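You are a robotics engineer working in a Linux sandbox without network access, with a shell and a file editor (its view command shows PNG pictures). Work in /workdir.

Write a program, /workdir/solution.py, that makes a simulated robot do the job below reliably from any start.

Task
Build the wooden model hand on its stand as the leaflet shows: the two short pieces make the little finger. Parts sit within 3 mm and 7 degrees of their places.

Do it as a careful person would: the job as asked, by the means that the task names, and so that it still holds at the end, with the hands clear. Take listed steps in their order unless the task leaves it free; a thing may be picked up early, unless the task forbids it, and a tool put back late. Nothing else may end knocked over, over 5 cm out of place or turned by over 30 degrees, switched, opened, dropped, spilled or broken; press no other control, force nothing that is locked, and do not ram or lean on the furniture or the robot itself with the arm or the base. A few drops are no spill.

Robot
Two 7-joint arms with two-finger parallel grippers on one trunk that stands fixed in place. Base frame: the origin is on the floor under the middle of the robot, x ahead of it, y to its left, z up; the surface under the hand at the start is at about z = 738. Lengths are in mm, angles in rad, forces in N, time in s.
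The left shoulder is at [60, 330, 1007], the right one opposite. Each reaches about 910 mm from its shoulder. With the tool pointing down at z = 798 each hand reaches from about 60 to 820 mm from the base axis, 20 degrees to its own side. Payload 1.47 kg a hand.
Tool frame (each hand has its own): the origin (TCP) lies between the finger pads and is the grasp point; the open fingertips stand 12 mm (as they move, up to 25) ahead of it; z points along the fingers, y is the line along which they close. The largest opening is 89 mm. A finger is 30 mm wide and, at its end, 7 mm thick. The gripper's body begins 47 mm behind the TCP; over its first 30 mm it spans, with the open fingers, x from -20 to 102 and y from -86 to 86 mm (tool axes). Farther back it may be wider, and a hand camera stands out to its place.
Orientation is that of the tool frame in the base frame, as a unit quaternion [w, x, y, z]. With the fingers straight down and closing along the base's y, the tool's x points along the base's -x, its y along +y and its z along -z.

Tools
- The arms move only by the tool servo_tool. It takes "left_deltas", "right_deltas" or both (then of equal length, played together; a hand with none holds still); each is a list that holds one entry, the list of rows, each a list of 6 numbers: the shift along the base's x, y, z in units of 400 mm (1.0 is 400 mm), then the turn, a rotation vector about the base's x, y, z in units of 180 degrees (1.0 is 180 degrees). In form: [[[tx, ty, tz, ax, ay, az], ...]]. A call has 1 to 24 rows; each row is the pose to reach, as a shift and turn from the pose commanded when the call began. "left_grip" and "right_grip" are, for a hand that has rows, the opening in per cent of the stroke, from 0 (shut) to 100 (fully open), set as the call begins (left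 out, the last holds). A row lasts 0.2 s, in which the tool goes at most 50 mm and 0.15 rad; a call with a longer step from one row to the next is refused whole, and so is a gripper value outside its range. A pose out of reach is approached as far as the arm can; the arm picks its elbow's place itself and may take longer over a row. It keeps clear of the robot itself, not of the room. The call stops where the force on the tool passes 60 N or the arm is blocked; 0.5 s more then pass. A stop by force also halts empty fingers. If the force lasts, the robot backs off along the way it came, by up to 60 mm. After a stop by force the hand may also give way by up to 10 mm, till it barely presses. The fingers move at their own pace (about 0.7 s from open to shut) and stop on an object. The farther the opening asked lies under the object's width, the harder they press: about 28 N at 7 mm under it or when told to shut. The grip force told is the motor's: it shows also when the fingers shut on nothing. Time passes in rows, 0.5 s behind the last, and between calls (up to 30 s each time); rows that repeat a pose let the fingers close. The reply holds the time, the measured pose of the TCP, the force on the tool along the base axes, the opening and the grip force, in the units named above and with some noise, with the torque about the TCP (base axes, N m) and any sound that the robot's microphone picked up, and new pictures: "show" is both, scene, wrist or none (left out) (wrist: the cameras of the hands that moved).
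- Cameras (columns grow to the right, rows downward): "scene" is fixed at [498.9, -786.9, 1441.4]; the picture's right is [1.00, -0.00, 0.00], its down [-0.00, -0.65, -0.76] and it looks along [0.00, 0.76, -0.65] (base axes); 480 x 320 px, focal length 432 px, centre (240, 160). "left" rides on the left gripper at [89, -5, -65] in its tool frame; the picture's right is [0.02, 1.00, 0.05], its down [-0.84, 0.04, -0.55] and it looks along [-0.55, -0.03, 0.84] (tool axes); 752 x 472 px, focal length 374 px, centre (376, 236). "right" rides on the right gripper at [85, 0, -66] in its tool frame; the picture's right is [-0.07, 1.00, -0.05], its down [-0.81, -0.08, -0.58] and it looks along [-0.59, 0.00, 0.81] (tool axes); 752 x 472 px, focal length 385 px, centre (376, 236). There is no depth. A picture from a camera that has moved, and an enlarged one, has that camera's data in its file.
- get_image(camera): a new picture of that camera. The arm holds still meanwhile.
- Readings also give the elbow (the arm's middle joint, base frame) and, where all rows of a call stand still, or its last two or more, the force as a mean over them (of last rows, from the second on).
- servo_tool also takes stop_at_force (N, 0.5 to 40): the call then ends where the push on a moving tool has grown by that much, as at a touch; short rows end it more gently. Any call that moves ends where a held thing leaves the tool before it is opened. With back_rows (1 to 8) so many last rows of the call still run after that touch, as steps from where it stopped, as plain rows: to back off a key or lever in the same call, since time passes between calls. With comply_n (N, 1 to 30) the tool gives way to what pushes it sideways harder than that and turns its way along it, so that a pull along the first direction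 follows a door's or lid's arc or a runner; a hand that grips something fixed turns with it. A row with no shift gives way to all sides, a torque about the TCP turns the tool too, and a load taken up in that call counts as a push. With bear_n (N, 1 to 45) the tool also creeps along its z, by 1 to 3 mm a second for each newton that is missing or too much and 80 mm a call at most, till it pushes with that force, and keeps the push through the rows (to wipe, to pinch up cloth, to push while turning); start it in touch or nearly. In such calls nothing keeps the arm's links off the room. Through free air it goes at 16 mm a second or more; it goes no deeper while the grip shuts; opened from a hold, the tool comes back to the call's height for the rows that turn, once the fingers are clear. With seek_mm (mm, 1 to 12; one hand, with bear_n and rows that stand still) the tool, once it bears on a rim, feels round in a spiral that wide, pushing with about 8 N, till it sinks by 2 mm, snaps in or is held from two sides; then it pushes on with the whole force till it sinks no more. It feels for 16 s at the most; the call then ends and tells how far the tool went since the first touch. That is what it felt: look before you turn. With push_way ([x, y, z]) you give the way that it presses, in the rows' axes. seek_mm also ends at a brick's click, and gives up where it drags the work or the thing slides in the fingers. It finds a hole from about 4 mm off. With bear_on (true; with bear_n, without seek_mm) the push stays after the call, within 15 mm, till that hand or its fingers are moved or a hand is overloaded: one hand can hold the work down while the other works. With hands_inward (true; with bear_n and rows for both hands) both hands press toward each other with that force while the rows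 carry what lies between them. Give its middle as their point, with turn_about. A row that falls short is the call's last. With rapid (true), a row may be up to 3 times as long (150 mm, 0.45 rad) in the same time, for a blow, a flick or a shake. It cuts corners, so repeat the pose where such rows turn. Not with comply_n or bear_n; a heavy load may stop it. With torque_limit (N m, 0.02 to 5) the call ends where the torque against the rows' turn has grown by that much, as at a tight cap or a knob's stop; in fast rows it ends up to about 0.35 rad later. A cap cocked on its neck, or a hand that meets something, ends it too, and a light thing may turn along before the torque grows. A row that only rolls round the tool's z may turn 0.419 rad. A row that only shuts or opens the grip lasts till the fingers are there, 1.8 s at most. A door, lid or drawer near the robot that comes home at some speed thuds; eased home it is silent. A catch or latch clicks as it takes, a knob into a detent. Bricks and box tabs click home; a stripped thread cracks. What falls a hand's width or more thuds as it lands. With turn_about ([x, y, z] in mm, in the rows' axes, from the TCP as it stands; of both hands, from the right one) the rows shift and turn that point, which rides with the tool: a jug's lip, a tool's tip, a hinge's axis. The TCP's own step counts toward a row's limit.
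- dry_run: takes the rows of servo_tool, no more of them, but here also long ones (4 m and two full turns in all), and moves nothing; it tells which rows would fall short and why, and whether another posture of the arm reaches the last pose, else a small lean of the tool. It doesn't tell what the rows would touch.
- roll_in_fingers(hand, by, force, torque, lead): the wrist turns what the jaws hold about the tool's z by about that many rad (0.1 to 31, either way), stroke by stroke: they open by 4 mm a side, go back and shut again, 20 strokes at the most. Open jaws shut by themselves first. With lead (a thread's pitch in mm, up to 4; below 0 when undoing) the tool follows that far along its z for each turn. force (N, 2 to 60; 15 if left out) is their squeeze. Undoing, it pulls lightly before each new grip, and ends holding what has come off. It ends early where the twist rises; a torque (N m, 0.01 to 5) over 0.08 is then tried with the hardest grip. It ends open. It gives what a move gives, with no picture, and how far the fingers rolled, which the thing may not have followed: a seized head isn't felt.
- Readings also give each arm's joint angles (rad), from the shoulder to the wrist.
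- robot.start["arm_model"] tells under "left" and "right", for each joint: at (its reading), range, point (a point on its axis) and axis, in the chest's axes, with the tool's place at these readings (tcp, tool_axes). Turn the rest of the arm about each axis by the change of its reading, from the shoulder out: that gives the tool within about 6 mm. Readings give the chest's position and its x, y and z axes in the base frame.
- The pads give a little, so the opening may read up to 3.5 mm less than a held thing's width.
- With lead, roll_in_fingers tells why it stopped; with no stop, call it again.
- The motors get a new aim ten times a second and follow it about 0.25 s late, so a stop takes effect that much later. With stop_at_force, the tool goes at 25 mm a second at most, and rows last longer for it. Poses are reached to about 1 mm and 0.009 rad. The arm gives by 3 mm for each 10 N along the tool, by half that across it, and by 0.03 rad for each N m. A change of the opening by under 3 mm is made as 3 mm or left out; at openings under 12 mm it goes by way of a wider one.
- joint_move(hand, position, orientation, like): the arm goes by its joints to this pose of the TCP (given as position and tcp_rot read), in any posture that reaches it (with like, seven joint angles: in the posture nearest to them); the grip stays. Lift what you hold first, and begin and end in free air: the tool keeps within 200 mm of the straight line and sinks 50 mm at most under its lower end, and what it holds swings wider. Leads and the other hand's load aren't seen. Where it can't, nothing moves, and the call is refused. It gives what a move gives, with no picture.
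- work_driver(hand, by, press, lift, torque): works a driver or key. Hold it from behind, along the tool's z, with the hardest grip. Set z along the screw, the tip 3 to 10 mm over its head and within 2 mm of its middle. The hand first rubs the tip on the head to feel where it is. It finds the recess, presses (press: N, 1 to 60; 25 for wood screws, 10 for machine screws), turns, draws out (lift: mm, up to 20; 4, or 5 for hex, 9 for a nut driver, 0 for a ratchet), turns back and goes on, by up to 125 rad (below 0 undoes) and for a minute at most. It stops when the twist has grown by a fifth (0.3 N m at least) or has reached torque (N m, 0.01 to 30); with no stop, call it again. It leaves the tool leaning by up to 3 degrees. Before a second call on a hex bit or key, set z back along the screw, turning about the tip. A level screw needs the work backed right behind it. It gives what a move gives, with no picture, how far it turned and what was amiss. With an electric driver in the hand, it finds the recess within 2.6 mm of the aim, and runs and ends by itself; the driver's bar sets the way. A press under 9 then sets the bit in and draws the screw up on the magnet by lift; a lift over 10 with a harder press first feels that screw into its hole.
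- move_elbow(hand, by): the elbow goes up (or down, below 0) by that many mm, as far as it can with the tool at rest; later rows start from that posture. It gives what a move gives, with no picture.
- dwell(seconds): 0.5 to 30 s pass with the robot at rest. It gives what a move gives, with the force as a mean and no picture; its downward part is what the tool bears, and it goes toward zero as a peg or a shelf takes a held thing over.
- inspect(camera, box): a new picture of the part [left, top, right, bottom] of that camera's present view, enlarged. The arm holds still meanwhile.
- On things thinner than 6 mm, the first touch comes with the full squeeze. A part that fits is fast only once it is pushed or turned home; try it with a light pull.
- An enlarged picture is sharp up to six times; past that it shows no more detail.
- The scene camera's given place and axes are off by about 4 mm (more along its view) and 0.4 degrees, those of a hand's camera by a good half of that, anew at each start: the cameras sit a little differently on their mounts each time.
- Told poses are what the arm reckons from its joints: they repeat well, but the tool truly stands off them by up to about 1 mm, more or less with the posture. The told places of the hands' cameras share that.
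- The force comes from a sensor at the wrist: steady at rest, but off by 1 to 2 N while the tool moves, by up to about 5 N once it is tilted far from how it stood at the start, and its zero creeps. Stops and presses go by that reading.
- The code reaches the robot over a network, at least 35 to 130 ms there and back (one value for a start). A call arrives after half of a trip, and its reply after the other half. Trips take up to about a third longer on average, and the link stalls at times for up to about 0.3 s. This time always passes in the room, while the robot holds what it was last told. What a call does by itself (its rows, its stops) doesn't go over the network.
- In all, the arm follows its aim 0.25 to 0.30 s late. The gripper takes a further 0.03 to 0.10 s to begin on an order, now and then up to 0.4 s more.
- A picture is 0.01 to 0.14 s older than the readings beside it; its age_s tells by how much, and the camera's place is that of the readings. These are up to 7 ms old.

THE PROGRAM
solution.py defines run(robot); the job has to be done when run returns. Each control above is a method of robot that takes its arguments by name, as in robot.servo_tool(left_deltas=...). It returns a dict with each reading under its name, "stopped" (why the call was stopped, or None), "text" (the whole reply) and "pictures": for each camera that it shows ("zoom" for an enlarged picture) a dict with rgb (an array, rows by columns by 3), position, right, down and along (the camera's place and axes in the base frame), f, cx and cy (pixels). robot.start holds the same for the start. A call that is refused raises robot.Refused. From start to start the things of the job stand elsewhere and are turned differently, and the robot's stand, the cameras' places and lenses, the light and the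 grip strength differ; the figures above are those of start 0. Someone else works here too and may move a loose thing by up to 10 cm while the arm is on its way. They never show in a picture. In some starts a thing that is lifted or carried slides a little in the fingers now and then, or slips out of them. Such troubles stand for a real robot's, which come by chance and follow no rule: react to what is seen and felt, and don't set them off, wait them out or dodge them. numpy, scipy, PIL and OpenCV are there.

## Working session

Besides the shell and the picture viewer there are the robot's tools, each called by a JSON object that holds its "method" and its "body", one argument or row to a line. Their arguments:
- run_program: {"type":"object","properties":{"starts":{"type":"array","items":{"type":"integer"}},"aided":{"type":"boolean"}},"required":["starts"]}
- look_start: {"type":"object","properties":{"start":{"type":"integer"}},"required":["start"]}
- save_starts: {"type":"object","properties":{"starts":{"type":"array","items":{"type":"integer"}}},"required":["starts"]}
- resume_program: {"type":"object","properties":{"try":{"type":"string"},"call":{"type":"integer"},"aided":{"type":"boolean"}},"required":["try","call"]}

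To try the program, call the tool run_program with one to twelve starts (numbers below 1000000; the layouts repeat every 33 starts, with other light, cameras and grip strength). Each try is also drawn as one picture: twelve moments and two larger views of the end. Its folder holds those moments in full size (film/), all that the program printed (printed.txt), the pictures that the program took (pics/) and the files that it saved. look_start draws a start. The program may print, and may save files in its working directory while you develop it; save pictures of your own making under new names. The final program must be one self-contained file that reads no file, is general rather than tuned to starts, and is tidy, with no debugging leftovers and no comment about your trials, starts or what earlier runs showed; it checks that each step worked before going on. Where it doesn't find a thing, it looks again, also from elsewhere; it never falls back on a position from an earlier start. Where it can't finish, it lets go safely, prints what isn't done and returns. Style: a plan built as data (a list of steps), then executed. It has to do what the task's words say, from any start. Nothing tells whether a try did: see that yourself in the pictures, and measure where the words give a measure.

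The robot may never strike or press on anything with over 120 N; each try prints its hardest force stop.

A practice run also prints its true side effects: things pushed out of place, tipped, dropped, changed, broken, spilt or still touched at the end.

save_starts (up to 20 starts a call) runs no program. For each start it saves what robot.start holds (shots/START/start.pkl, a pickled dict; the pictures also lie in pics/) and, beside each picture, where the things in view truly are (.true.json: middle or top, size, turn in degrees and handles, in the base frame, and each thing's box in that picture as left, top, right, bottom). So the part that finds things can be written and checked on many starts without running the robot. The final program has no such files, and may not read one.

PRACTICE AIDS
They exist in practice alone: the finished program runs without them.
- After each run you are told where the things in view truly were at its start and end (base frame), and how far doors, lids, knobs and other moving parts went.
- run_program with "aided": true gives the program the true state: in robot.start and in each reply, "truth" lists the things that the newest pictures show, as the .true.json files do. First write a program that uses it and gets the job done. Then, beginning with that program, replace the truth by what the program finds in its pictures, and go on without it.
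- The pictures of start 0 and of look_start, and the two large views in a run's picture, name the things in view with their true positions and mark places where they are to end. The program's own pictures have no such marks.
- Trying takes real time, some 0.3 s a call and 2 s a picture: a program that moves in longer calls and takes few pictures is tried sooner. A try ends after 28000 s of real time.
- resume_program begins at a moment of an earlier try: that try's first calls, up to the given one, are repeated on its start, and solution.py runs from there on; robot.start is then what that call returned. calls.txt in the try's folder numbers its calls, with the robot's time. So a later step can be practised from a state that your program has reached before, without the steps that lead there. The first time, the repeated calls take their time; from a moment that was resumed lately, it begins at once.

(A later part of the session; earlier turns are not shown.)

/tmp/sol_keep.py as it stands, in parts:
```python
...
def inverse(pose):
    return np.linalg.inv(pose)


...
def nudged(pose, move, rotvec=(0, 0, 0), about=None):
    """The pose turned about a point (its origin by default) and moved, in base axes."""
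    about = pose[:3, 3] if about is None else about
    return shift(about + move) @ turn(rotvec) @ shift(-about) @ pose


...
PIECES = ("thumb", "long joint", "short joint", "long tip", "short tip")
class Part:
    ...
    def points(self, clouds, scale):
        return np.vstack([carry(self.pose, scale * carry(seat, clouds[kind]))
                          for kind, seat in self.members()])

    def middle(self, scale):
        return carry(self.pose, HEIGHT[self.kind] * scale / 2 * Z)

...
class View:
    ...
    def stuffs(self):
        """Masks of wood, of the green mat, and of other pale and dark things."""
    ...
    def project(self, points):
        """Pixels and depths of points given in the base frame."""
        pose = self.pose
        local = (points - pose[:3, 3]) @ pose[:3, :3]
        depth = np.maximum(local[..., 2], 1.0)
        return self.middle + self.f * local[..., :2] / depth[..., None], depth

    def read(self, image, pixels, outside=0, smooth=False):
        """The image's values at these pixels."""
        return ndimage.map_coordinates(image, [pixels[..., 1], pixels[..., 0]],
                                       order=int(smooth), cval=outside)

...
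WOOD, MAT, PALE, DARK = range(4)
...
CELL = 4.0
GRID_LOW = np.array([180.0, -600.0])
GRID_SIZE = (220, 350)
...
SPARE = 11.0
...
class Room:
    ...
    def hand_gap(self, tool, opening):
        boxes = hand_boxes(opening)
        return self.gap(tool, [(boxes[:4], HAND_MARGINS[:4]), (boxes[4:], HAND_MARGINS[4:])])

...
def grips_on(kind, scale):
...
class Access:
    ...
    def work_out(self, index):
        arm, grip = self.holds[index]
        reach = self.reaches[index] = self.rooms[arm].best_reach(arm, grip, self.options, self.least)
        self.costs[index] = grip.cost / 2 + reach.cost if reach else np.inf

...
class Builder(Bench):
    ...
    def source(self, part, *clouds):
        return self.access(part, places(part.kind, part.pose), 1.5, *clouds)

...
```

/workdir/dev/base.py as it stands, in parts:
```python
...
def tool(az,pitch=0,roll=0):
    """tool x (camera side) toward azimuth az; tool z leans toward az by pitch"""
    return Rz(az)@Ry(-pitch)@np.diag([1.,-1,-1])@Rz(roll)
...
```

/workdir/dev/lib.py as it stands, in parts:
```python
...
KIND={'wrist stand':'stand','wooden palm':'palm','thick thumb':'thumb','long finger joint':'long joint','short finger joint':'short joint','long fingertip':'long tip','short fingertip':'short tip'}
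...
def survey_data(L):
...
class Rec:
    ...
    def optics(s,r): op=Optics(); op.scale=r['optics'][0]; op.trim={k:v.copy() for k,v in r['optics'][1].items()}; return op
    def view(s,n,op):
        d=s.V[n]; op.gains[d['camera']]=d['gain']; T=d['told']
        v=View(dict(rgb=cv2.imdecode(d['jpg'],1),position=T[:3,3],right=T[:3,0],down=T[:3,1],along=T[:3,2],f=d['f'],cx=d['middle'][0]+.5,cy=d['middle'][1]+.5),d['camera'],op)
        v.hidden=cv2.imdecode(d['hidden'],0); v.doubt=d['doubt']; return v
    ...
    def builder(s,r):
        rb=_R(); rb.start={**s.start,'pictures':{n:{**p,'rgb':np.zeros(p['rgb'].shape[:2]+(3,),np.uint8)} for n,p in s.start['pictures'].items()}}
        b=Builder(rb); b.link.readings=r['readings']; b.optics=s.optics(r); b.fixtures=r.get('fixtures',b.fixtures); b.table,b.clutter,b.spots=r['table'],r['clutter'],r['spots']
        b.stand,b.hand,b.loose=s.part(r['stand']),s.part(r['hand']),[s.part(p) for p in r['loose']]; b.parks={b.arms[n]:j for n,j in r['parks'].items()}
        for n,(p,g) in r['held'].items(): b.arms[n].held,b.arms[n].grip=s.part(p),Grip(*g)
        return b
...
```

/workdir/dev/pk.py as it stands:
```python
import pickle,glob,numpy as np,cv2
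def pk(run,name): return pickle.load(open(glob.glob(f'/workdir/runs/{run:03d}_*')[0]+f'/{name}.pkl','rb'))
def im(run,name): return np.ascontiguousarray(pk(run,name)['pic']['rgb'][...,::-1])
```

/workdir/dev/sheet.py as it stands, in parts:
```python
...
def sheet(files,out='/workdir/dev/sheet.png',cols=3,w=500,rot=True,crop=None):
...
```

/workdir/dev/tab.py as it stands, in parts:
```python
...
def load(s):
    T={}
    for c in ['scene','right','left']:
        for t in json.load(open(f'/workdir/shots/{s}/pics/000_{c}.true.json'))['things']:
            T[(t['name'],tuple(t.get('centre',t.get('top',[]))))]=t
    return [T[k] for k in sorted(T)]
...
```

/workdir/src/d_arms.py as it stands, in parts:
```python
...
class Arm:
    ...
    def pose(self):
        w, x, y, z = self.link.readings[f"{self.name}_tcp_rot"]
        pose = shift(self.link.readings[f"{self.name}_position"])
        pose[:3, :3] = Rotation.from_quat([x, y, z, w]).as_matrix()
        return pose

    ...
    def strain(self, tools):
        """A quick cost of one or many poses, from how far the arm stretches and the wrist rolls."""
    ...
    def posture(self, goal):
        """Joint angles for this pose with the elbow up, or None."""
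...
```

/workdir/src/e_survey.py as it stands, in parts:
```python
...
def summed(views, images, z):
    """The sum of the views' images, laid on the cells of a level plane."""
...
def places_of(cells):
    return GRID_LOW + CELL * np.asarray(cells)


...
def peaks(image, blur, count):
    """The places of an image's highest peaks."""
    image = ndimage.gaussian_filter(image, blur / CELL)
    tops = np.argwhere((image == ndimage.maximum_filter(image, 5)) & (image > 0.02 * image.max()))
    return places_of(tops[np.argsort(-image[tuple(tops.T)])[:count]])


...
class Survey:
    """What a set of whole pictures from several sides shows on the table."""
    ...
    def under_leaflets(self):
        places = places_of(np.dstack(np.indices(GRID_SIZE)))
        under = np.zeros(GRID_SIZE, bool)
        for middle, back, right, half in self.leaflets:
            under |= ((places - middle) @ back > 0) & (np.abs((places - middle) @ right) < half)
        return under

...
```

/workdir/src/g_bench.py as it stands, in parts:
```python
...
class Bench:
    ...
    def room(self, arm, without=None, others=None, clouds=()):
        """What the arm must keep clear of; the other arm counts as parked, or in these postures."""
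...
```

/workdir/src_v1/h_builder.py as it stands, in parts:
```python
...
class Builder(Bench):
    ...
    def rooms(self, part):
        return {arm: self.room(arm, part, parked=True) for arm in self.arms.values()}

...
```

```bash
cd /workdir && sed -n '/def press_home/,/return gap() < 2.5/p' src/h_builder.py; cat dev/col.py dev/t2.py dev/t3.py dev/t4.py dev/sheet.py; ls runs | head -80; df -h /workdir | tail -1
```

```text
    def press_home(self, arm, goal, up, pin):
        """Lowers the held part onto its pin, and feels for the hole if it stops on top; tells if it is home."""
        def gap():
            return misfit(arm.held.pose, goal, up)[1]

        def lower(height, force):
            aside = goal[:3, 3] + gap() * up - arm.held.pose[:3, 3]
            depths = np.linspace(0.5, gap() - height, int(np.clip((gap() - height) / 1.8, 0, 20)) + 3)
            arm.servo([(aside - depth * up, np.zeros(3)) for depth in depths], stop_at_force=force)

        lower(pin + 1, 4)
        lower(-2, 9 if pin else 3)
        if pin and gap() > pin - 4:
            arm.servo([(np.zeros(3), np.zeros(3))] * 2, bear_n=8, seek_mm=3, push_way=(-up).tolist())
        if 1.5 < gap() < pin - 3:
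            arm.slide(nudged(arm.pose, -(gap() + 6) * up), 2, force=12)
        return gap() < 2.5
import numpy as np,cv2,pickle,json,os
from tab import load
def proj(p,X):
    d=np.array(X,float)-p['position']; z=d@p['along']
    return np.stack([p['cx']+p['f']*(d@p['right'])/z,p['cy']+p['f']*(d@p['down'])/z],-1)
can=np.full((700,1500,3),255,np.uint8)
def dot(c,k,off=0,ref=(0,0)):
    c=c.astype(float)+4; a=np.log(c[0]/c[1])-ref[0]; b=np.log(c[1]/c[2])-ref[1]
    p=(int(off+400+a*450),int(480-b*400)); col=tuple(int(x) for x in c[::-1]-4)
    cv2.circle(can,p,4,col,-1); cv2.circle(can,p,5,k,1)
for s in sorted(map(int,os.listdir('../shots'))):
    d=pickle.load(open(f'../shots/{s}/start.pkl','rb'))
    for cam,p in d['pictures'].items():
        T=json.load(open(f'../shots/{s}/pics/000_{cam}.true.json'))['things']; im=cv2.blur(p['rgb'],(3,3))
        for t in T:
            n=t['name']
            if 'finger' in n or 'thumb' in n or 'palm' in n: L=[(t['centre'],(0,0,255))]
            elif 'stand' in n: L=[(np.array(t['centre'])+[0,0,20],(255,0,255)),(np.array(t['centre'])+[-40,0,-20],(0,0,0)),(np.array(t['centre'])+[-80,-30,-30],(0,160,0))]
            elif 'peg b' in n: L=[(t['centre'],(255,0,0))]
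            else: continue
            for X,k in L:
                u,v=proj(p,X).astype(int)
                if 0<=u<im.shape[1] and 0<=v<im.shape[0]: dot(im[v,u],k)
for a in np.arange(-.8,.81,.2): cv2.line(can,(int(400+a*450),0),(int(400+a*450),700),(200,200,200) if abs(a)>.01 else 0)
for a in np.arange(-.4,1.21,.2): cv2.line(can,(0,int(480-a*400)),(750,int(480-a*400)),(200,200,200) if abs(a)>.01 else 0)
cv2.imwrite('sheet.png',can[:,:760])
import os; os.environ['OMP_NUM_THREADS']=os.environ['OPENBLAS_NUM_THREADS']='1'
exec(open('/workdir/dev/lib.py').read()); cv2.setNumThreads(1)
W=['thumb','short joint','short tip']+['long joint','long tip']*3
for L in map(int,sys.argv[1:]):
    views,T,arms=survey_data(L); hv=[v for v in views if v.camera!='scene']; op=hv[0].optics
    tp=[t for t in T if t['name'] in KIND]; t0=time.time()
    z=table_height(hv,738); S=Survey(hv,z)
    st=S.find_large('stand')
    if not st: print('L',L,'NO STAND'); continue
    S.accept(st); pa=S.find_large('palm')
    if not pa: print('L',L,'NO PALM'); continue
    s0=(st.support,pa.support)
    fit([st,pa],hv,[20,20,6,1e-4,1e-4,.5],(7,6,5,4,3,3,2,2),calibrate=True)
    tr={KIND[t['name']]:t for t in tp}
    S=Survey(hv,st.pose[2,3]); S.accept(st); S.accept(pa); S.find_pieces(W)
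    o=[];ms=[];mg=[];er=[]
    dist=lambda p,t:np.linalg.norm(p.middle(op.scale)[:2]-t['centre'][:2])
    for t in tp:
        if KIND[t['name']] not in W: continue
        p=min(S.parts,key=lambda p:dist(p,t)); e=np.linalg.norm(p.middle(op.scale)-t['centre'])
        al=sorted([(round(m,2).item(),q.kind) for m,q in S.tries if dist(q,t)<14],reverse=True)
        if e>5 or p.kind!=KIND[t['name']]: o.append((t['name'],t['centre'],p.kind,round(e),al[:3]))
        else: ms.append(al[0][0]); er.append(e); mg.append(al[0][0]-max([0]+[m for m,k in al if k!=p.kind]))
    ph=max([0]+[m for m,q in S.tries if min(dist(q,t) for t in tp)>14])
    print('L%2d ds %+.3f sup %.2f %.2f'%(L,op.scale-tr['palm']['size'][0]/102.3,*s0),[round(np.linalg.norm(p.pose[:3,3]-true_part(tr[p.kind]).pose[:3,3]),1).item() for p in (st,pa)],'min %.2f margin %.2f phantom %.2f err %.1f t %d'%(min(ms),min(mg),ph,max(er),time.time()-t0),*o,flush=True)
exec(open('/workdir/dev/lib.py').read())
ims=[];lf=[]
for L in range(33):
    views,T,arms=survey_data(L); hv=[v for v in views if v.camera!='scene']
    z=[t for t in T if t['name']=='wooden palm'][0]['foot_top_z'][0]
    S=Survey(hv,z+1)
    col=np.array([[0,140,255],[0,120,0],[255,255,255],[80,40,40]]); o=np.uint8(S.ground@col)
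    for m,w,_,h in S.leaflets:
        a=w[::-1]*[1,-1]; f=lambda p:tuple(np.int32((p-GRID_LOW)/CELL)[::-1].tolist())
        cv2.line(o,f(m-h*a),f(m+h*a),(0,0,255),2); cv2.line(o,f(m),f(m+50*w),(255,0,0),2)
    ims.append(o)
    m,w,r,h=S.leaflets[0]; o0=np.r_[m-(h-15)*r,z]; up=np.r_[w*np.sin(LEAFLET_LEAN),np.cos(LEAFLET_LEAN)]
    G=o0+np.arange(0,440,2.)[None,:,None]*np.r_[r,0]+np.arange(340,0,-2.)[:,None,None]*up
    def q(v):
        px,d=v.project(G[::8,::8]); return np.mean(v.read(v.hidden,px,1)==0)**6*cv2.contourArea(cv2.convexHull(np.float32(px.reshape(-1,2))))
    v=max(views,key=q); lf.append(cv2.remap(np.ascontiguousarray(v.rgb[...,::-1]),np.float32(v.project(G)[0]),None,cv2.INTER_CUBIC))
sheet(ims,cols=7,w=200,rot=True)
sheet(lf,out='dev/sheet2.png',cols=7,w=220,rot=False)
# leaflet extents and clutter vs truth
import os; os.environ['OMP_NUM_THREADS']=os.environ['OPENBLAS_NUM_THREADS']='1'
exec(open('/workdir/dev/lib.py').read()); cv2.setNumThreads(1)
for L in map(int,sys.argv[1:]):
    views,T,arms=survey_data(L); hv=[v for v in views if v.camera!='scene']
    st=[t for t in T if t['name']=='wrist stand'][0]
    S=Survey(hv,st['foot_top_z'][0]); o=[]
    for t in T:
        if 'leaflet' in t['name']:
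            l=min(S.leaflets,key=lambda l:np.linalg.norm(l.middle-t['centre'][:2])); d=np.array(t['centre'][:2])-l.middle
            o.append((t['size'],round(l.half),round(d@l.right),round(d@l.back)))
    print(L,len(S.leaflets),o,sorted({t['name'] for t in T if t['name'] not in KIND}-{'leaflet','peg board','grooved post','peep sight','post holder','sight stem','door','door lever'}))
import cv2,numpy as np,sys
def sheet(files,out='/workdir/dev/sheet.png',cols=3,w=500,rot=True,crop=None):
    ims=[]
    for f in files:
        im=cv2.imread(f) if isinstance(f,str) else f
        if crop: im=im[crop[1]:crop[3],crop[0]:crop[2]]
        if rot: im=im[::-1,::-1]
        im=cv2.resize(im,(w,int(round(im.shape[0]*w/im.shape[1]))),interpolation=cv2.INTER_AREA if im.shape[1]>w else cv2.INTER_CUBIC); ims.append(im)
    h=max(i.shape[0] for i in ims)
    ims=[cv2.copyMakeBorder(i,0,h-i.shape[0],0,0,cv2.BORDER_CONSTANT) for i in ims]
    while len(ims)%cols: ims.append(ims[0]*0)
    cv2.imwrite(out,np.vstack([np.hstack(ims[i:i+cols]) for i in range(0,len(ims),cols)]))
if __name__=='__main__':
    sheet(sys.argv[3:],cols=int(sys.argv[1]),w=int(sys.argv[2]))
003_start1
004_start0
005_start0
006_start0
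007_start0
008_start0
009_start9
010_start4
010_start9
011_start132
011_start133
011_start134
012_start135
012_start136
012_start137
012_start138
012_start139
012_start140
012_start141
012_start142
012_start143
012_start144
013_start145
013_start146
013_start147
013_start148
013_start149
013_start150
013_start151
013_start152
013_start153
013_start154
014_start155
014_start156
014_start157
014_start158
014_start159
014_start160
014_start161
014_start162
014_start163
014_start164
015_start0
016_start1
016_start2
016_start3
016_start4
016_start5
016_start9
017_start1
017_start12
017_start3
017_start6
017_start7
017_start8
018_start7
/dev/vda        252G  3.0G   79G   4% /
```

```bash
cd /workdir && cat > dev/rim.py <<'E'
import sys; sys.path.insert(0,'dev')
from lib import *
rows=[]
for run,pts in (('017_start1',[(455,181),(487,204)]),('017_start3',[(639,335)])):
    R=Rec(run); tours=[r for r in R.recs if r['who']=='tour']; st=[r for r in R.recs if r['who']=='state'][0]
    op=R.optics(st); views=[R.view(n,op) for n in tours[0]['views']]
    p=np.r_[np.mean(pts,0),st['table']+15]
    out=[]
    for v in views:
        px,d=v.project(p); h=90*v.f/d; k=90/h
        o=cv2.resize(np.ascontiguousarray(v.rgb[...,::-1]),None,fx=k,fy=k,interpolation=cv2.INTER_CUBIC)
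        out.append(cv2.warpAffine(o,np.float32([[1,0,90-px[0]*k],[0,1,90-px[1]*k]]),(180,180)))
    out+= [out[0]*0]*(12-len(out))
    rows+= [np.hstack(out[:6]),np.hstack(out[6:12])]
cv2.imwrite('dev/sheet.png',np.vstack(rows))
E
python3 dev/rim.py
```

```text
(no output)
```

View /workdir/dev/sheet.png

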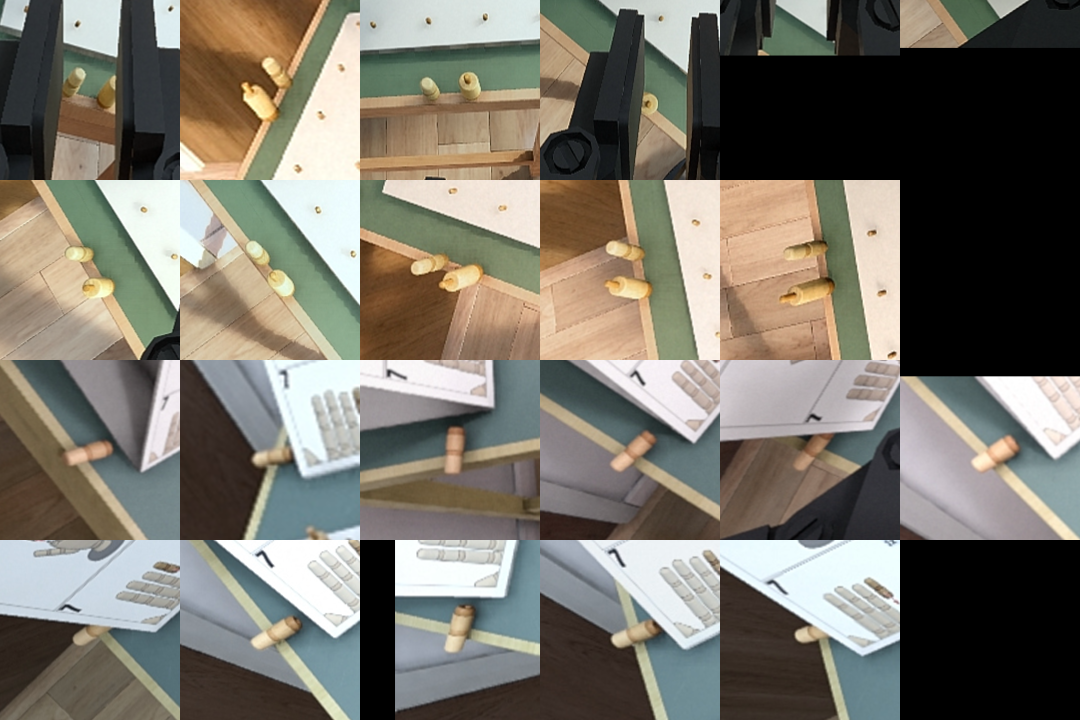

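```bash
cd /workdir && grep -v '^$' runs/017_start3/printed.txt | grep -v -E 'identify|sight|sits|above|home|pick|slid|calibrate' | cut -c1-170 | sed -n '12,90p'
```

```text
[60 t86 c26] CHOOSE palm right [ 816. -187.  737.] cost 5.7+1.0+0.6 tcp[-10.6 -14.5 104. ] z[ 0.    0.34 -0.94] to [611. -69. 885.]
[72 t118 c28]  PUT palm open -0.1 cost 0.6 tcp[612.  -69.4 885. ] z[ 0.34  0.03 -0.94] x [0.9 0.1 0.3]
[88 t135 c29] CHOOSE thumb left [712.  11. 738.] cost 0.2+0.0+0.1 tcp[-9.   0.  45.4] z[ 0.64 -0.   -0.77] to [613.  -0. 850.]
[101 t155 c30]  PUT thumb open -1.1 cost 0.1 tcp[613.1   0.2 848.8] z[ 0.53 -0.77 -0.36] x [ 0.5 -0.   0.8]
[101 t155 c30]   REFUSED joint_move was refused: it found no way there; nothing moved left [703.7, 16.0, 863.1] [0.38, 0.639, 0.094, 1.787, 0.126, 0.021, -0.216] [608.95 
[118 t174 c31] CHOOSE index finger's joint left [552.   9. 737.] cost 0.3+0.2+0.1 tcp[-7.6  0.  41. ] z[ 0.34 -0.   -0.94] to [621. -40. 898.]
[131 t190 c32]  PUT index finger's joint open -0.1 cost 0.1 tcp[620.5 -40.1 897.6] z[ 0.12 -0.33 -0.94] x [ 0.3 -0.9  0.3]
[147 t205 c34] CHOOSE middle finger's joint left [574. 128. 748.] cost 0.5+0.0+0.6 tcp[-0.6  0.  43.7] z[ 0.34 -0.   -0.94] to [625. -68. 907.]
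[160 t221 c34]  PUT middle finger's joint open -0.9 cost 0.6 tcp[625.6 -68.3 906.3] z[ 0.04 -0.34 -0.94] x [ 0.1 -0.9  0.3]
[169 t228 c38]   REFUSED joint_move was refused: it found no way there; nothing moved right [443.5, -401.8, 1078.7] [-0.735, -0.394, -0.063, 2.498, 1.246, 1.463, -1.861] 
[170 t235 c38]   REFUSED joint_move was refused: it found no way there; nothing moved right [447.1, -275.4, 1020.9] [-0.719, -0.82, 0.794, 2.485, 0.508, 0.949, 0.421] [44
[171 t237 c38]   REFUSED joint_move was refused: it found no way there; nothing moved right [466.8, -182.6, 1023.4] [-0.691, -1.021, 1.21, 2.485, 0.119, 0.679, 1.583] [44
[172 t243 c38]   watch right True [ 484. -103.  998.]
[177 t247 c38]   STOP servo_tool 9 stopped in row 9 (left hand): the force on the tool changed by as much as was asked; the commanded pose now lies on the row's line, as 
[178 t264 c38]   SEEK ["left joints allow a turn about the tool's z of: [2.443, -4.363]", 'the left tool went since the first touch: [0.8, -1.4, -0.1]']
[182 t266 c39]   REFUSED joint_move was refused: it found no way there; nothing moved right [483.7, -102.5, 998.5] [0.806, -0.358, -0.323, 2.67, 0.086, 0.03, -2.402] [ 44
[183 t270 c39]   REFUSED joint_move was refused: it found no way there; nothing moved right [426.7, -52.2, 1153.2] [0.105, -0.749, 0.548, 2.56, -0.119, 0.262, 0.091] [ 44
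[184 t273 c39]   REFUSED joint_move was refused: it found no way there; nothing moved right [418.6, -31.9, 1124.6] [-0.239, -0.939, 0.977, 2.503, -0.223, 0.384, 1.335] [ 
[185 t278 c39]   watch right True [ 484. -102.  998.]
[193 t282 c40]   REFUSED joint_move was refused: it found no way there; nothing moved right [392.9, -54.7, 1103.4] [0.588, -0.735, 0.12, 2.752, 0.059, 0.152, -2.117] [449
[194 t286 c40]   REFUSED joint_move was refused: it found no way there; nothing moved right [377.1, -14.1, 1133.2] [-0.051, -0.99, 0.887, 2.597, -0.082, 0.309, 0.298] [44
[195 t288 c40]   REFUSED joint_move was refused: it found no way there; nothing moved right [405.2, -6.7, 1058.6] [-0.368, -1.121, 1.269, 2.524, -0.141, 0.377, 1.501] [44
[196 t294 c40]   watch right True [483. -99. 997.]
[204 t299 c42]   REFUSED joint_move was refused: it found no way there; nothing moved right [327.1, -35.5, 1136.4] [0.387, -0.99, 0.508, 2.698, 0.051, 0.424, -0.534] [449
[205 t302 c42]   REFUSED joint_move was refused: it found no way there; nothing moved right [367.2, -12.8, 1100.4] [-0.147, -1.11, 1.073, 2.574, -0.087, 0.436, 1.087] [44
[205 t302 c42]   REFUSED joint_move was refused: it found no way there; nothing moved right [367.2, -12.8, 1100.4] [-0.147, -1.11, 1.073, 2.574, -0.087, 0.436, 1.087] [ 4
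[206 t307 c42]   watch right True [484. -99. 998.]
[216 t315 c43] CHOOSE ring finger's joint right [518.  45. 748.] cost 0.2+0.0+0.9 tcp[ 3.5  0.  42.2] z[ 0. -0. -1.] to [627. -93. 900.]
[229 t334 c44]  PUT ring finger's joint open -0.9 cost 0.9 tcp[627.5 -93.  899.8] z[ 0.  0. -1.] x [ 0.1 -1.  -0. ]
[246 t351 c50] CHOOSE little finger's joint right [638. 138. 737.] cost 2.3+1.7+2.2 tcp[-3.5  0.  37. ] z[-0.34 -0.   -0.94] to [ 629. -114.  889.]
[260 t376 c51]  PUT little finger's joint open -0.8 cost 2.1 tcp[ 629.4 -114.3  889.4] z[ 0.03 -0.33 -0.94] x [-0.1  0.9 -0.3]
[272 t396 c55]   watch left True [ 457. -117.  918.]
[282 t407 c58] CHOOSE index finger's tip left [471. -35. 737.] cost 0.1+0.0+0.1 tcp[-4.1  0.  43.2] z[ 0.34 -0.   -0.94] to [621. -44. 934.]
[297 t428 c59]  PUT index finger's tip open -1.1 cost 0.1 tcp[620.6 -44.2 934.2] z[ 0.2  -0.28 -0.94] x [ 0.5 -0.8  0.3]
[313 t443 c61] CHOOSE middle finger's tip right [517. -13. 737.] cost 0.0+0.0+1.0 tcp[ 3.5  0.  43. ] z[ 0. -0. -1.] to [626. -72. 939.]
[327 t463 c62]  PUT middle finger's tip open -1.4 cost 1.1 tcp[626.2 -71.9 939.2] z[ 0.    0.01 -1.  ] x [ 0.1 -1.  -0. ]
[339 t482 c64]   watch left True [453. -76. 962.]
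[377 t539 c68]   REFUSED joint_move was refused: it found no way there; nothing moved right [444.2, -402.3, 1078.9] [-0.759, -0.391, -0.044, 2.498, 1.257, 1.471, -1.868] 
[378 t543 c69]   REFUSED joint_move was refused: it found no way there; nothing moved right [445.6, -281.2, 1014.4] [-0.731, -0.815, 0.801, 2.494, 0.504, 0.946, 0.428] [4
[379 t545 c69]   REFUSED joint_move was refused: it found no way there; nothing moved right [467.4, -190.5, 1018.8] [-0.7, -1.016, 1.213, 2.496, 0.112, 0.672, 1.588] [450
[380 t550 c69]   watch right True [473. -57. 981.]
[395 t556 c73] SURVEY table 736.8 
     stand [627. -79. 766.] up 1.0 yaw -84 m0.83 s0.62 
     palm [627. -79. 826.] up 1.0 yaw -85 m1.10 s0.84 
     short tip [699.  87. 755.] up 1.0 yaw 0 m1.27 s0.86
[420 t594 c76]   REFUSED joint_move was refused: it found no way there; nothing moved right [442.9, -402.0, 1079.5] [-0.757, -0.403, -0.045, 2.505, 1.255, 1.464, -1.864] 
[421 t598 c76]   REFUSED joint_move was refused: it found no way there; nothing moved right [445.2, -280.8, 1015.5] [-0.731, -0.824, 0.803, 2.496, 0.508, 0.946, 0.429] [4
[422 t600 c76]   REFUSED joint_move was refused: it found no way there; nothing moved right [466.8, -190.1, 1019.4] [-0.702, -1.023, 1.215, 2.492, 0.113, 0.682, 1.592] [4
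[423 t605 c76]   watch right True [473. -56. 981.]
[429 t610 c79] SURVEY table 736.8 
     stand [627. -79. 766.] up 1.0 yaw -85 m0.85 s0.65 
     palm [627. -79. 826.] up 1.0 yaw -85 m1.11 s0.83 
     short tip [699.  87. 755.] up 1.0 yaw -0 m1.30 s0.89 
     long tip [639. 335. 745.] up -0.0 yaw -147 m1.13 s0.77
ring finger's tip: no grip on the long tip is in reach
[453 t646 c83]   REFUSED joint_move was refused: it found no way there; nothing moved right [443.6, -402.7, 1079.3] [-0.759, -0.396, -0.045, 2.499, 1.257, 1.468, -1.868] 
[454 t649 c83]   REFUSED joint_move was refused: it found no way there; nothing moved right [445.7, -279.8, 1015.1] [-0.733, -0.82, 0.806, 2.494, 0.508, 0.946, 0.431] [45
[455 t652 c83]   REFUSED joint_move was refused: it found no way there; nothing moved right [466.5, -189.8, 1018.7] [-0.698, -1.019, 1.215, 2.494, 0.108, 0.679, 1.595] [4
[456 t657 c83]   watch right True [472. -56. 981.]
[470 t662 c88] SURVEY table 736.8 
     stand [626. -79. 766.] up 1.0 yaw -84 m0.84 s0.62 
     palm [627. -79. 826.] up 1.0 yaw -85 m1.11 s0.81 
     short tip [699.  87. 754.] up 1.0 yaw 0 m1.26 s0.87
[496 t707 c92]   REFUSED joint_move was refused: it found no way there; nothing moved right [443.4, -402.1, 1078.9] [-0.761, -0.396, -0.042, 2.501, 1.257, 1.468, -1.866] 
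[497 t711 c92]   REFUSED joint_move was refused: it found no way there; nothing moved right [445.4, -281.2, 1014.5] [-0.735, -0.822, 0.806, 2.496, 0.508, 0.946, 0.426] [4
[498 t713 c92]   REFUSED joint_move was refused: it found no way there; nothing moved right [466.7, -190.7, 1018.2] [-0.702, -1.023, 1.218, 2.496, 0.11, 0.677, 1.593] [45
[499 t718 c92]   watch right True [472. -55. 982.]
[514 t724 c96] SURVEY table 736.8 
     stand [627. -79. 766.] up 1.0 yaw -84 m0.88 s0.65 
     palm [627. -79. 826.] up 1.0 yaw -85 m1.15 s0.83 
     short tip [699.  87. 755.] up 1.0 yaw 0 m1.30 s0.89 
     long tip [639. 335. 745.] up -0.0 yaw -147 m1.08 s0.74
ring finger's tip: no grip on the long tip is in reach
[538 t765 c100]   REFUSED joint_move was refused: it found no way there; nothing moved right [444.2, -402.0, 1079.2] [-0.759, -0.4, -0.04, 2.501, 1.255, 1.463, -1.861] [4
[539 t769 c100]   REFUSED joint_move was refused: it found no way there; nothing moved right [445.9, -280.3, 1015.2] [-0.731, -0.826, 0.806, 2.498, 0.51, 0.941, 0.429] [4
[540 t771 c100]   REFUSED joint_move was refused: it found no way there; nothing moved right [467.8, -190.0, 1018.5] [-0.703, -1.019, 1.218, 2.492, 0.11, 0.675, 1.592] [4
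[541 t777 c100]   watch right True [472. -56. 981.]
[554 t782 c104] SURVEY table 736.8 
     stand [627. -79. 766.] up 1.0 yaw -84 m0.82 s0.61 
```

```bash
cd /workdir && cat > dev/proof.py <<'E'
import sys; sys.path.insert(0,'dev')
from lib import *
def tour_views(run,k=0):
    R=Rec(run); tours=[r for r in R.recs if r['who']=='tour']; st=[r for r in R.recs if r['who']=='state'][0]
    op=R.optics(st); return [R.view(n,op) for n in tours[k]['views']],st['table']
def old(L):
    views,T,arms=survey_data(L); return [v for v in views if v.camera!='scene'],[t for t in T if t['name']=='wrist stand'][0]['foot_top_z'][0]
ims=[]
for L,(views,z) in ((1,tour_views('017_start1')),(3,tour_views('017_start3')),(18,old(18)),(21,old(21))):
    S=Survey(views,z)
    mat=ndimage.binary_opening(S.ground[...,MAT]>0.3,iterations=2); top=np.zeros(GRID_SIZE,np.uint8)
    cv2.fillConvexPoly(top,cv2.convexHull(np.int32(np.argwhere(mat)[:,::-1])),1)
    inner=np.c_[places_of(np.argwhere(ndimage.binary_erosion(top,iterations=1)))]; inner=np.c_[inner[ConvexHull(inner).vertices]]; inner=np.insert(inner,2,z,1)
    pos=[]
    for v in views:
        plane=np.array([[0,CELL,GRID_LOW[0]],[CELL,0,GRID_LOW[1]],[0,0,z],[0,0,1]]); lens=np.array([[v.f,0,v.middle[0]],[0,v.f,v.middle[1]],[0,0,1]])
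        m=cv2.warpPerspective(np.float32(ndimage.binary_erosion(top,iterations=1)),lens@inverse(v.pose)[:3]@plane,v.hidden.shape[::-1])
        pos.append(m*v.stuffs()[...,WOOD])
    proof=np.dstack([1-np.exp(-summed(views,pos,z+h)/2) for h in np.arange(0,48,CELL)])
    w=S.wood[...,:12]*proof
    c0=S.wood[...,2:12].mean(2)+S.wood[...,2:4].mean(2)/2; c1=w[...,2:12].mean(2)+w[...,2:4].mean(2)/2
    T=[t for t in survey_data(L)[1] if KIND.get(t['name']) in PIECES]
    for c in (c0,c1):
        c=c-ndimage.grey_opening(c,9); o=cv2.cvtColor(np.uint8(np.clip(c*200,0,255)),8); o[(top>0)&~S.under_leaflets(),1]|=48
        o=cv2.resize(o,None,fx=2,fy=2,interpolation=0)
        for t in T: cv2.circle(o,tuple(np.int32((np.array(t['centre'][:2])-GRID_LOW)/2+1)[::-1].tolist()),11,(0,0,255),1)
        ims.append(o[:400,100:])
        P=peaks(c*(ndimage.binary_dilation(top,iterations=6)&~S.under_leaflets()),4,80)
        print(L,[(int(np.linalg.norm(P-t['centre'][:2],axis=1).argmin()),round(np.linalg.norm(P-t['centre'][:2],axis=1).min())) for t in T])
sheet(ims,cols=4,w=380)
E
python3 dev/proof.py
```

```text
1 [(3, 1), (1, 0), (4, 2), (5, 1), (38, 9), (6, 2), (7, 3), (34, 5), (0, 1)]
1 [(1, 1), (3, 0), (4, 2), (5, 1), (13, 7), (6, 2), (7, 3), (23, 4), (0, 1)]
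3 [(5, 2), (14, 3), (3, 2), (4, 2), (10, 4), (1, 1), (12, 2), (13, 1), (0, 0)]
3 [(6, 2), (20, 13), (3, 2), (4, 2), (10, 4), (1, 1), (12, 2), (13, 1), (0, 0)]
18 [(5, 3), (4, 1), (8, 1), (9, 3), (23, 1), (7, 4), (14, 2), (20, 1), (0, 1)]
18 [(7, 3), (4, 1), (5, 1), (8, 3), (21, 5), (13, 6), (12, 2), (17, 1), (0, 1)]
21 [(15, 7), (8, 4), (7, 1), (13, 3), (12, 2), (18, 9), (17, 2), (20, 32), (0, 1)]
21 [(12, 7), (8, 4), (7, 1), (9, 3), (10, 2), (14, 5), (13, 2), (18, 4), (0, 1)]
```

View /workdir/dev/sheet.png

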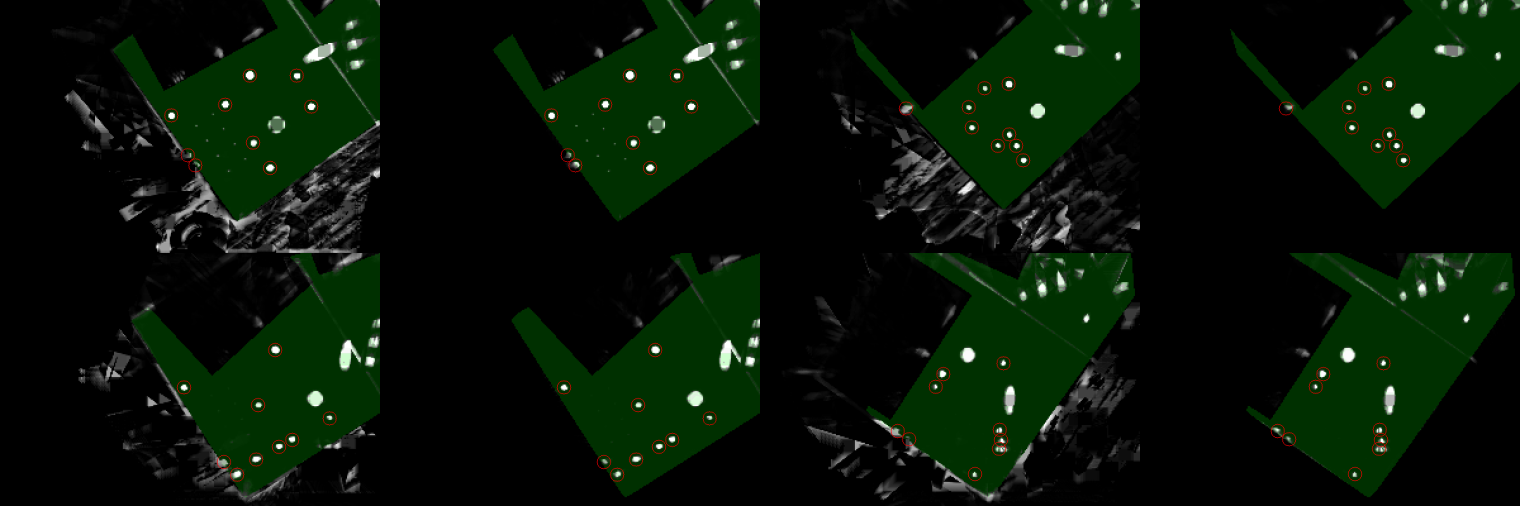

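```bash
cd /workdir; cat > dev/g3.py <<'E'
import sys; sys.path.insert(0,'dev')
from lib import *
R=Rec('017_start3'); st=[r for r in R.recs if r['who']=='state' and r['n']==429][0]
b=R.builder(st)
tours=[r for r in R.recs if r['who']=='tour']; 
for t in tours:
    op=R.optics(st); S=Survey([R.view(n,op) for n in t['views']],st['table'])
    m,back,right,half=S.leaflets[0]; print('left end',m-right*(half-15),'right end',m+right*(half-15),back)
tip=[p for p in b.loose if p.kind=='long tip'][0]; print(tip.pose, b.scale)
d=tip.middle(b.scale)[:2]-(m-right*(half-15)); print('tip rel. left end: right',d@right,'back',d@back, 'axis',tip.pose[:2,2]@right)
T=pickle.load(open('dev/worlds/truth.pkl','rb'))[3]; print({k:(v['centre'],v['size'],v.get('yaw')) for k,v in T.items() if 'leaf' in k or 'door' in k})
for t in survey_data(3)[1]:
    if 'leaf' in t['name'] or t['name']=='long fingertip': print(t['name'],t['centre'],t['size'],t.get('yaw'))
src=b.source(tip)
for i in range(len(src.holds)):
    src.work_out(i)
    if src.reaches[i]: print(src.holds[i][0].name,src.holds[i][1].tool[:3,3],src.holds[i][1].tool[:3,2],src.costs[i].round(2))
E
python3 dev/g3.py | head -60; cat dev/mkworlds.py dev/sim.py
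```

```text
left end [641.11 273.  ] right end [931.94 -52.06] [0.75 0.67]
left end [639.3  275.38] right end [927.96 -48.04] [0.75 0.67]
left end [640.83 272.74] right end [931.03 -52.87] [0.75 0.67]
left end [640.82 272.73] right end [928.55 -51.51] [0.75 0.66]
left end [641.31 273.17] right end [931.91 -52.08] [0.75 0.67]
left end [642.9  271.02] right end [929.46 -50.27] [0.75 0.67]
[[ -0.84  -0.01  -0.55 652.11]
 [ -0.55   0.03   0.84 314.9 ]
 [  0.     1.    -0.03 745.83]
 [  0.     0.     0.     1.  ]] 0.9634527668315043
tip rel. left end: right -49.992153376037365 back 39.6396274273078 axis -0.9881604468402897
import os; os.environ['OMP_NUM_THREADS']=os.environ['OPENBLAS_NUM_THREADS']='1'
exec(open('/workdir/dev/lib.py').read()); cv2.setNumThreads(1)
for L in map(int,sys.argv[1:]):
    views,T,arms=survey_data(L); hv=[v for v in views if v.camera!='scene']; op=hv[0].optics
    tp=[t for t in T if t['name'] in KIND]; op.scale=[t for t in tp if 'palm' in t['name']][0]['size'][0]/102.3
    parts=[true_part(t) for t in tp]; st=[p for p in parts if p.kind=='stand'][0]
    fit([p for p in parts if p.kind not in PIECES],hv,[2,2,.1,1e-4,1e-4,.5],(7,5,4,3,2,2),calibrate=('left','right'))
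    S=Survey(hv,st.pose[2,3])
    for i,(p,t) in enumerate(zip(parts,tp)):
        if t['tilt']>45: parts[i]=S.match(p.kind,S.guesses(p.kind,np.array(t['centre'][:2]),[0])[0])
    for p in parts: S.accept(p)
    start=arms['left'].link.robot.start
    start={**start,'pictures':{n:{**p,'rgb':np.zeros(p['rgb'].shape[:2]+(0,))} for n,p in start['pictures'].items()}}
    pp=lambda p:(p.kind,p.pose,[],1)
    r=dict(readings={k:v for k,v in start.items() if k!='pictures'},table=S.table,clutter=np.float32(S.clutter()),spots=S.free_spots(),stand=pp(st),hand=None,loose=[pp(p) for p in parts if p is not st],parks={},optics=(op.scale,op.trim),held={})
    os.makedirs('/workdir/dev/worlds',exist_ok=True); pickle.dump((start,r),open(f'/workdir/dev/worlds/{L}.pkl','wb')); print(L,len(parts),len(r['clutter']),len(r['spots']),round(op.scale,2),end=' | ')
# kinematic dry run of the plan on stored worlds: sim.py [-v] L...
import os; os.environ['OMP_NUM_THREADS']=os.environ['OPENBLAS_NUM_THREADS']='1'
exec(open('/workdir/dev/lib.py').read()); cv2.setNumThreads(1)
class Fake:
    class Refused(Exception): pass
    def __init__(s,b): s.b=b; s.r=dict(b.link.readings,stopped=None); s.start=b.link.robot.start; s.n=0; s.width=0; s.lim=1
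    def set(s,a,j):
        T=a.frames(j)[0]; x,y,z,w=Rotation.from_matrix(T[:3,:3]).as_quat()
        s.r={**s.r,a.name+'_position':T[:3,3],a.name+'_tcp_rot':[w,x,y,z],a.name+'_joint angles':j}; return s.r
    def joint_move(s,hand,position,orientation,like): s.n+=1; return s.set(s.b.arms[hand],np.array(like))
    def servo_tool(s,**k):
        for a in s.b.arms.values():
            if a.name+'_deltas' in k:
                row=np.array(k[a.name+'_deltas'][0][-1]); goal=nudged(a.frames(a.joints)[0],row[:3]*400,row[3:]*np.pi); j=a.joints
                for _ in range(12):
                    J,e=a.slope(j,goal); d=J.T@np.linalg.solve(J@J.T+1e-4*np.eye(6),e); j=j+d*min(1,.1/max(abs(d).max(),1e-9))
                s.set(a,j)
            if a.name+'_grip' in k: s.r={**s.r,a.name+'_opening':k[a.name+'_grip']*STROKE/100 or s.width-1}
        return s.r
def dry(b,verbose=False,steps=None):
    f=b.link.robot=Fake(b); log=[]; b.close_up=lambda *a:[]; b.check_unmoved=lambda *a:None; b.identify=lambda *a:None; b.review=lambda:None
    def loc(p,*a): p.support=1; return p
    b.locate=loc; cnt=[0]
    def look(w):
        cnt[0]+=1
        if cnt[0]>1: raise KeyError('survey')
    b.take_stock=look
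    b.sight=lambda arm,reach,step,c=0:aligned(arm.held,(b.hand or b.stand).seat(step,b.scale) if step else reach.place.pose,arm.held.kind=='palm')
    b.press_home=lambda arm,goal,*a:not arm.slide(goal@arm.grip.tool)
    pick,put=b.pick,b.put
    def pk(m):
        f.width=m.grip.width; log.append(f"{m.arm.name[0]}{np.degrees(np.arccos(-m.grip.tool[2,2])):.0f}{'p' if m.grip.width<8 else ''}{'_' if m.part.pose[2,2]<.7 else ''}/{m.cost:.1f}"); pick(m)
        if verbose: print(m.part.kind,m.arm.name,m.take.tool[:3,3],m.take.tool[:3,2],'grip',m.grip.tool[:3,3],m.grip.tool[:3,2],np.array([m.grip.cost,m.take.cost,m.give.cost]),m.give.tool[:3,2],round(time.process_time()-t0,1))
    def pt(arm,reach,step=None):
        if not step: log[-1]+='>REST' if reach.place.pose[2,2]>.7 else '>LAY'
        return put(arm,reach,step)
    b.pick,b.put=pk,pt; t0=time.process_time()
    if not b.parks:
        b.aim_parks(b.stand.middle(b.scale))
        for a,j in b.parks.items(): b.link.readings=f.set(a,j); a.set_opening(14)
    try: b.execute(); ok=not b.undone(); b.park()
    except (KeyError,Setback) as e: ok=False
    return f"{'ok  ' if ok else 'FAIL'} {time.process_time()-t0:.0f}s j{f.n} "+' '.join(log)
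if __name__=='__main__':
    for L in [a for a in sys.argv[1:] if a!='-v']: print(L,dry(world(int(L)),'-v' in sys.argv),flush=True)Traceback (most recent call last):
  File "/workdir/dev/g3.py", line 11, in <module>
    T=pickle.load(open('dev/worlds/truth.pkl','rb'))[3]; print({k:(v['centre'],v['size'],v.get('yaw')) for k,v in T.items() if 'leaf' in k or 'door' in k})
                                                                               ~^^^^^^^^
KeyError: 'size'
```

```bash
cd /workdir && sed -i '/truth.pkl/d' dev/g3.py && cat >> dev/g3.py <<'E'
arm=b.arms['left']; room=src.rooms[arm]
P=np.c_[room.points.T,room.radii]; near=P[np.linalg.norm(P[:,:3]-tip.middle(b.scale),axis=1)<45]; print(len(near),np.unique(near[:,3]),near[:20])
for g in grips_on('long tip',b.scale)[:48]:
    for pl in src.options:
        tool=pl.pose@g.tool
        if tool[2,2]<0: print(np.degrees(np.arccos(-g.tool[2,2])).round(),g.tool[:3,3],'z',tool[:3,2],'gap %.1f'%room.hand_gap(tool,g.width+SPARE),'strain %.1f'%arm.strain(tool),arm.posture(tool) is not None,arm.posture(nudged(tool,80*Z)) is not None)
E
python3 dev/g3.py | tail -n +12 | head -70
```

```text
long fingertip [635.0, 336.0, 744.0] [17.0, 17.0, 47.0] -155.0
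long fingertip [471.0, -34.0, 760.0] [17.0, 17.0, 47.0] -100.0
long fingertip [517.0, -12.0, 760.0] [17.0, 17.0, 47.0] 1.0
leaflet [858.0, 179.0, 876.0] [442.0, 203.0, 279.0] -48.0
4 [13.] [[630.56 292.95 736.83  13.  ]
 [638.39 299.95 751.83  13.  ]
 [646.23 306.94 766.83  13.  ]
 [654.06 313.94 781.83  13.  ]]
20.0 [-14.04   0.    24.04] z [ 0.52 -0.8  -0.31] gap -42.5 strain 0.3 True True
20.0 [-10.54   0.    34.38] z [ 0.52 -0.8  -0.31] gap -39.3 strain 0.3 True True
20.0 [-7.04  0.   43.78] z [ 0.52 -0.8  -0.31] gap -36.1 strain 0.3 True True
20.0 [-3.54  0.   45.91] z [ 0.52 -0.8  -0.31] gap -32.6 strain 0.3 True True
20.0 [-0.04  0.   44.55] z [ 0.52 -0.8  -0.31] gap -29.1 strain 0.3 True True
20.0 [ 3.46  0.   43.52] z [ 0.52 -0.8  -0.31] gap -25.6 strain 0.3 True True
20.0 [-18.15   0.    38.05] z [ 0.52 -0.8  -0.31] gap -73.4 strain 0.5 True True
20.0 [-14.65   0.    39.41] z [ 0.52 -0.8  -0.31] gap -77.0 strain 0.5 True True
20.0 [-11.15   0.    40.44] z [ 0.52 -0.8  -0.31] gap -80.5 strain 0.5 True True
20.0 [-7.65  0.   41.81] z [ 0.52 -0.8  -0.31] gap -84.0 strain 0.5 True True
20.0 [-4.15  0.   43.18] z [ 0.52 -0.8  -0.31] gap -87.6 strain 0.5 True True
20.0 [-0.65  0.   44.55] z [ 0.52 -0.8  -0.31] gap -91.1 strain 0.5 True True
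40.0 [-23.06   0.    31.34] z [ 0.43 -0.66 -0.62] gap -31.2 strain 0.6 True True
40.0 [-19.56   0.    34.55] z [ 0.43 -0.66 -0.62] gap -34.8 strain 0.6 True True
40.0 [-16.06   0.    37.13] z [ 0.43 -0.66 -0.62] gap -38.4 strain 0.6 True True
40.0 [-12.56   0.    40.34] z [ 0.43 -0.66 -0.62] gap -42.0 strain 0.5 True True
40.0 [-9.06  0.   42.91] z [ 0.43 -0.66 -0.62] gap -45.5 strain 0.5 True True
40.0 [-5.56  0.   46.13] z [ 0.43 -0.66 -0.62] gap -49.1 strain 0.5 True True
60.0 [-24.65   0.    26.15] z [ 0.29 -0.44 -0.85] gap -5.5 strain 0.6 True True
60.0 [-21.15   0.    32.21] z [ 0.29 -0.44 -0.85] gap -1.3 strain 0.6 True True
60.0 [-17.65   0.    38.27] z [ 0.29 -0.44 -0.85] gap -3.7 strain 0.6 True True
60.0 [-14.15   0.    43.47] z [ 0.29 -0.44 -0.85] gap -7.4 strain 0.6 True True
60.0 [-10.65   0.    41.47] z [ 0.29 -0.44 -0.85] gap -10.8 strain 0.6 True True
60.0 [-7.15  0.   39.47] z [ 0.29 -0.44 -0.85] gap -14.3 strain 0.6 True True
75.0 [-23.53   0.    28.31] z [ 0.16 -0.24 -0.96] gap -8.4 strain 0.6 True True
75.0 [-20.03   0.    38.94] z [ 0.16 -0.24 -0.96] gap -0.3 strain 0.6 True True
75.0 [-16.53   0.    37.9 ] z [ 0.16 -0.24 -0.96] gap -3.8 strain 0.6 True True
75.0 [-13.03   0.    37.12] z [ 0.16 -0.24 -0.96] gap -7.3 strain 0.6 True True
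75.0 [-9.53  0.   36.09] z [ 0.16 -0.24 -0.96] gap -10.7 strain 0.6 True True
75.0 [-6.03  0.   35.05] z [ 0.16 -0.24 -0.96] gap -14.2 strain 0.6 True True
90.0 [-20.5    0.    32.98] z [ 0.02 -0.03 -1.  ] gap -20.0 strain 0.6 True True
90.0 [-17.     0.    32.98] z [ 0.02 -0.03 -1.  ] gap -20.0 strain 0.6 True True
90.0 [-13.5    0.    32.98] z [ 0.02 -0.03 -1.  ] gap -20.0 strain 0.6 True True
90.0 [-10.     0.    32.98] z [ 0.02 -0.03 -1.  ] gap -22.1 strain 0.6 True True
90.0 [-6.5   0.   32.98] z [ 0.02 -0.03 -1.  ] gap -25.6 strain 0.6 True True
90.0 [-3.    0.   32.98] z [ 0.02 -0.03 -1.  ] gap -26.6 strain 0.6 True True
110.0 [-12.85   0.    21.48] z [-0.17  0.26 -0.95] gap -36.2 strain 0.2 True True
90.0 [-8.5   0.   32.98] z [ 0.02 -0.03 -1.  ] gap -26.6 strain 0.2 True True
75.0 [-11.94   0.    30.39] z [ 0.16 -0.24 -0.96] gap -32.0 strain 0.2 True True
60.0 [-14.26   0.    26.97] z [ 0.29 -0.44 -0.85] gap -35.3 strain 0.2 True True
40.0 [-15.35   0.    23.02] z [ 0.43 -0.66 -0.62] gap -34.5 strain 0.2 True True
110.0 [-24.12   0.    25.23] z [-0.17  0.26 -0.95] gap -34.0 strain 0.6 True True
```

```bash
cd /workdir && cat > dev/ends.py <<'E'
import os; os.environ['OMP_NUM_THREADS']=os.environ['OPENBLAS_NUM_THREADS']='1'
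exec(open('/workdir/dev/lib.py').read()); cv2.setNumThreads(1)
for L in map(int,sys.argv[1:]):
    views,T,arms=survey_data(L); hv=[v for v in views if v.camera!='scene']
    st=[t for t in T if t['name']=='wrist stand'][0]
    S=Survey(hv,st['foot_top_z'][0]); o=[]
    for t in T:
        if 'leaflet' in t['name']:
            l=min(S.leaflets,key=lambda l:np.linalg.norm(l.middle-t['centre'][:2])); d=np.array(t['centre'][:2])-l.middle
            o.append((t['name'][:9],round(l.half-15-(t['size'][0]/2-d@l.right)),round(l.half-15-(t['size'][0]/2+d@l.right)),round(d@l.back-t['size'][1]/2),t['size'][1]))
    print(L,len(S.leaflets),*o)
E
(python3 dev/ends.py $(seq 0 16) > /tmp/a.txt &  python3 dev/ends.py $(seq 17 32) > /tmp/b.txt; wait); cat /tmp/a.txt /tmp/b.txt
```

```text
0 2 ('leaflet', -3, -6, -1, 198.0)
1 2 ('leaflet', -1, -8, 0, 180.0)
2 2 ('leaflet', -9, -2, -2, 180.0)
3 1 ('leaflet', -5, -6, 3, 203.0)
4 2 ('leaflet', -2, -10, 2, 180.0)
5 1 ('leaflet', -3, -20, -2, 202.0)
6 1 ('leaflet', -8, 3, -1, 199.0)
7 2 ('leaflet', -5, 0, 2, 179.0)
8 2 ('leaflet', -2, -1, 1, 191.0)
9 1 ('leaflet', -5, -9, -1, 196.0)
10 1 ('leaflet', -6, -2, 1, 188.0)
11 1 ('leaflet', -11, 6, 0, 207.0)
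12 1 ('leaflet', -7, 276, -1, 201.0)
13 1 ('leaflet', -9, 233, -2, 200.0)
14 2 ('leaflet', -7, -5, -2, 194.0)
15 2 ('leaflet', -8, -5, -1, 206.0)
16 1 ('leaflet', -7, -7, 1, 183.0)
17 2 ('leaflet', -2, -9, -3, 193.0)
18 2 ('leaflet', -5, -2, -1, 189.0)
19 1 ('leaflet', -6, -5, -1, 189.0)
20 2 ('leaflet', -5, 4, -2, 186.0)
21 2 ('leaflet', -6, 3, -5, 204.0)
22 1 ('leaflet', -7, -2, -3, 203.0)
23 1 ('leaflet', -5, -26, -1, 189.0)
24 1 ('leaflet', -5, 3, -1, 193.0)
25 2 ('leaflet', -5, 3, -3, 192.0)
26 1 ('leaflet', -9, -1, -2, 196.0)
27 2 ('leaflet', -7, 0, -2, 196.0)
28 1 ('leaflet', -7, 101, 2, 203.0)
29 1 ('leaflet', -10, 65, 0, 185.0)
30 2 ('leaflet', -5, -3, -2, 188.0)
31 1 ('leaflet', -7, 1, 1, 183.0)
32 2 ('leaflet', -6, -6, 0, 184.0)
```

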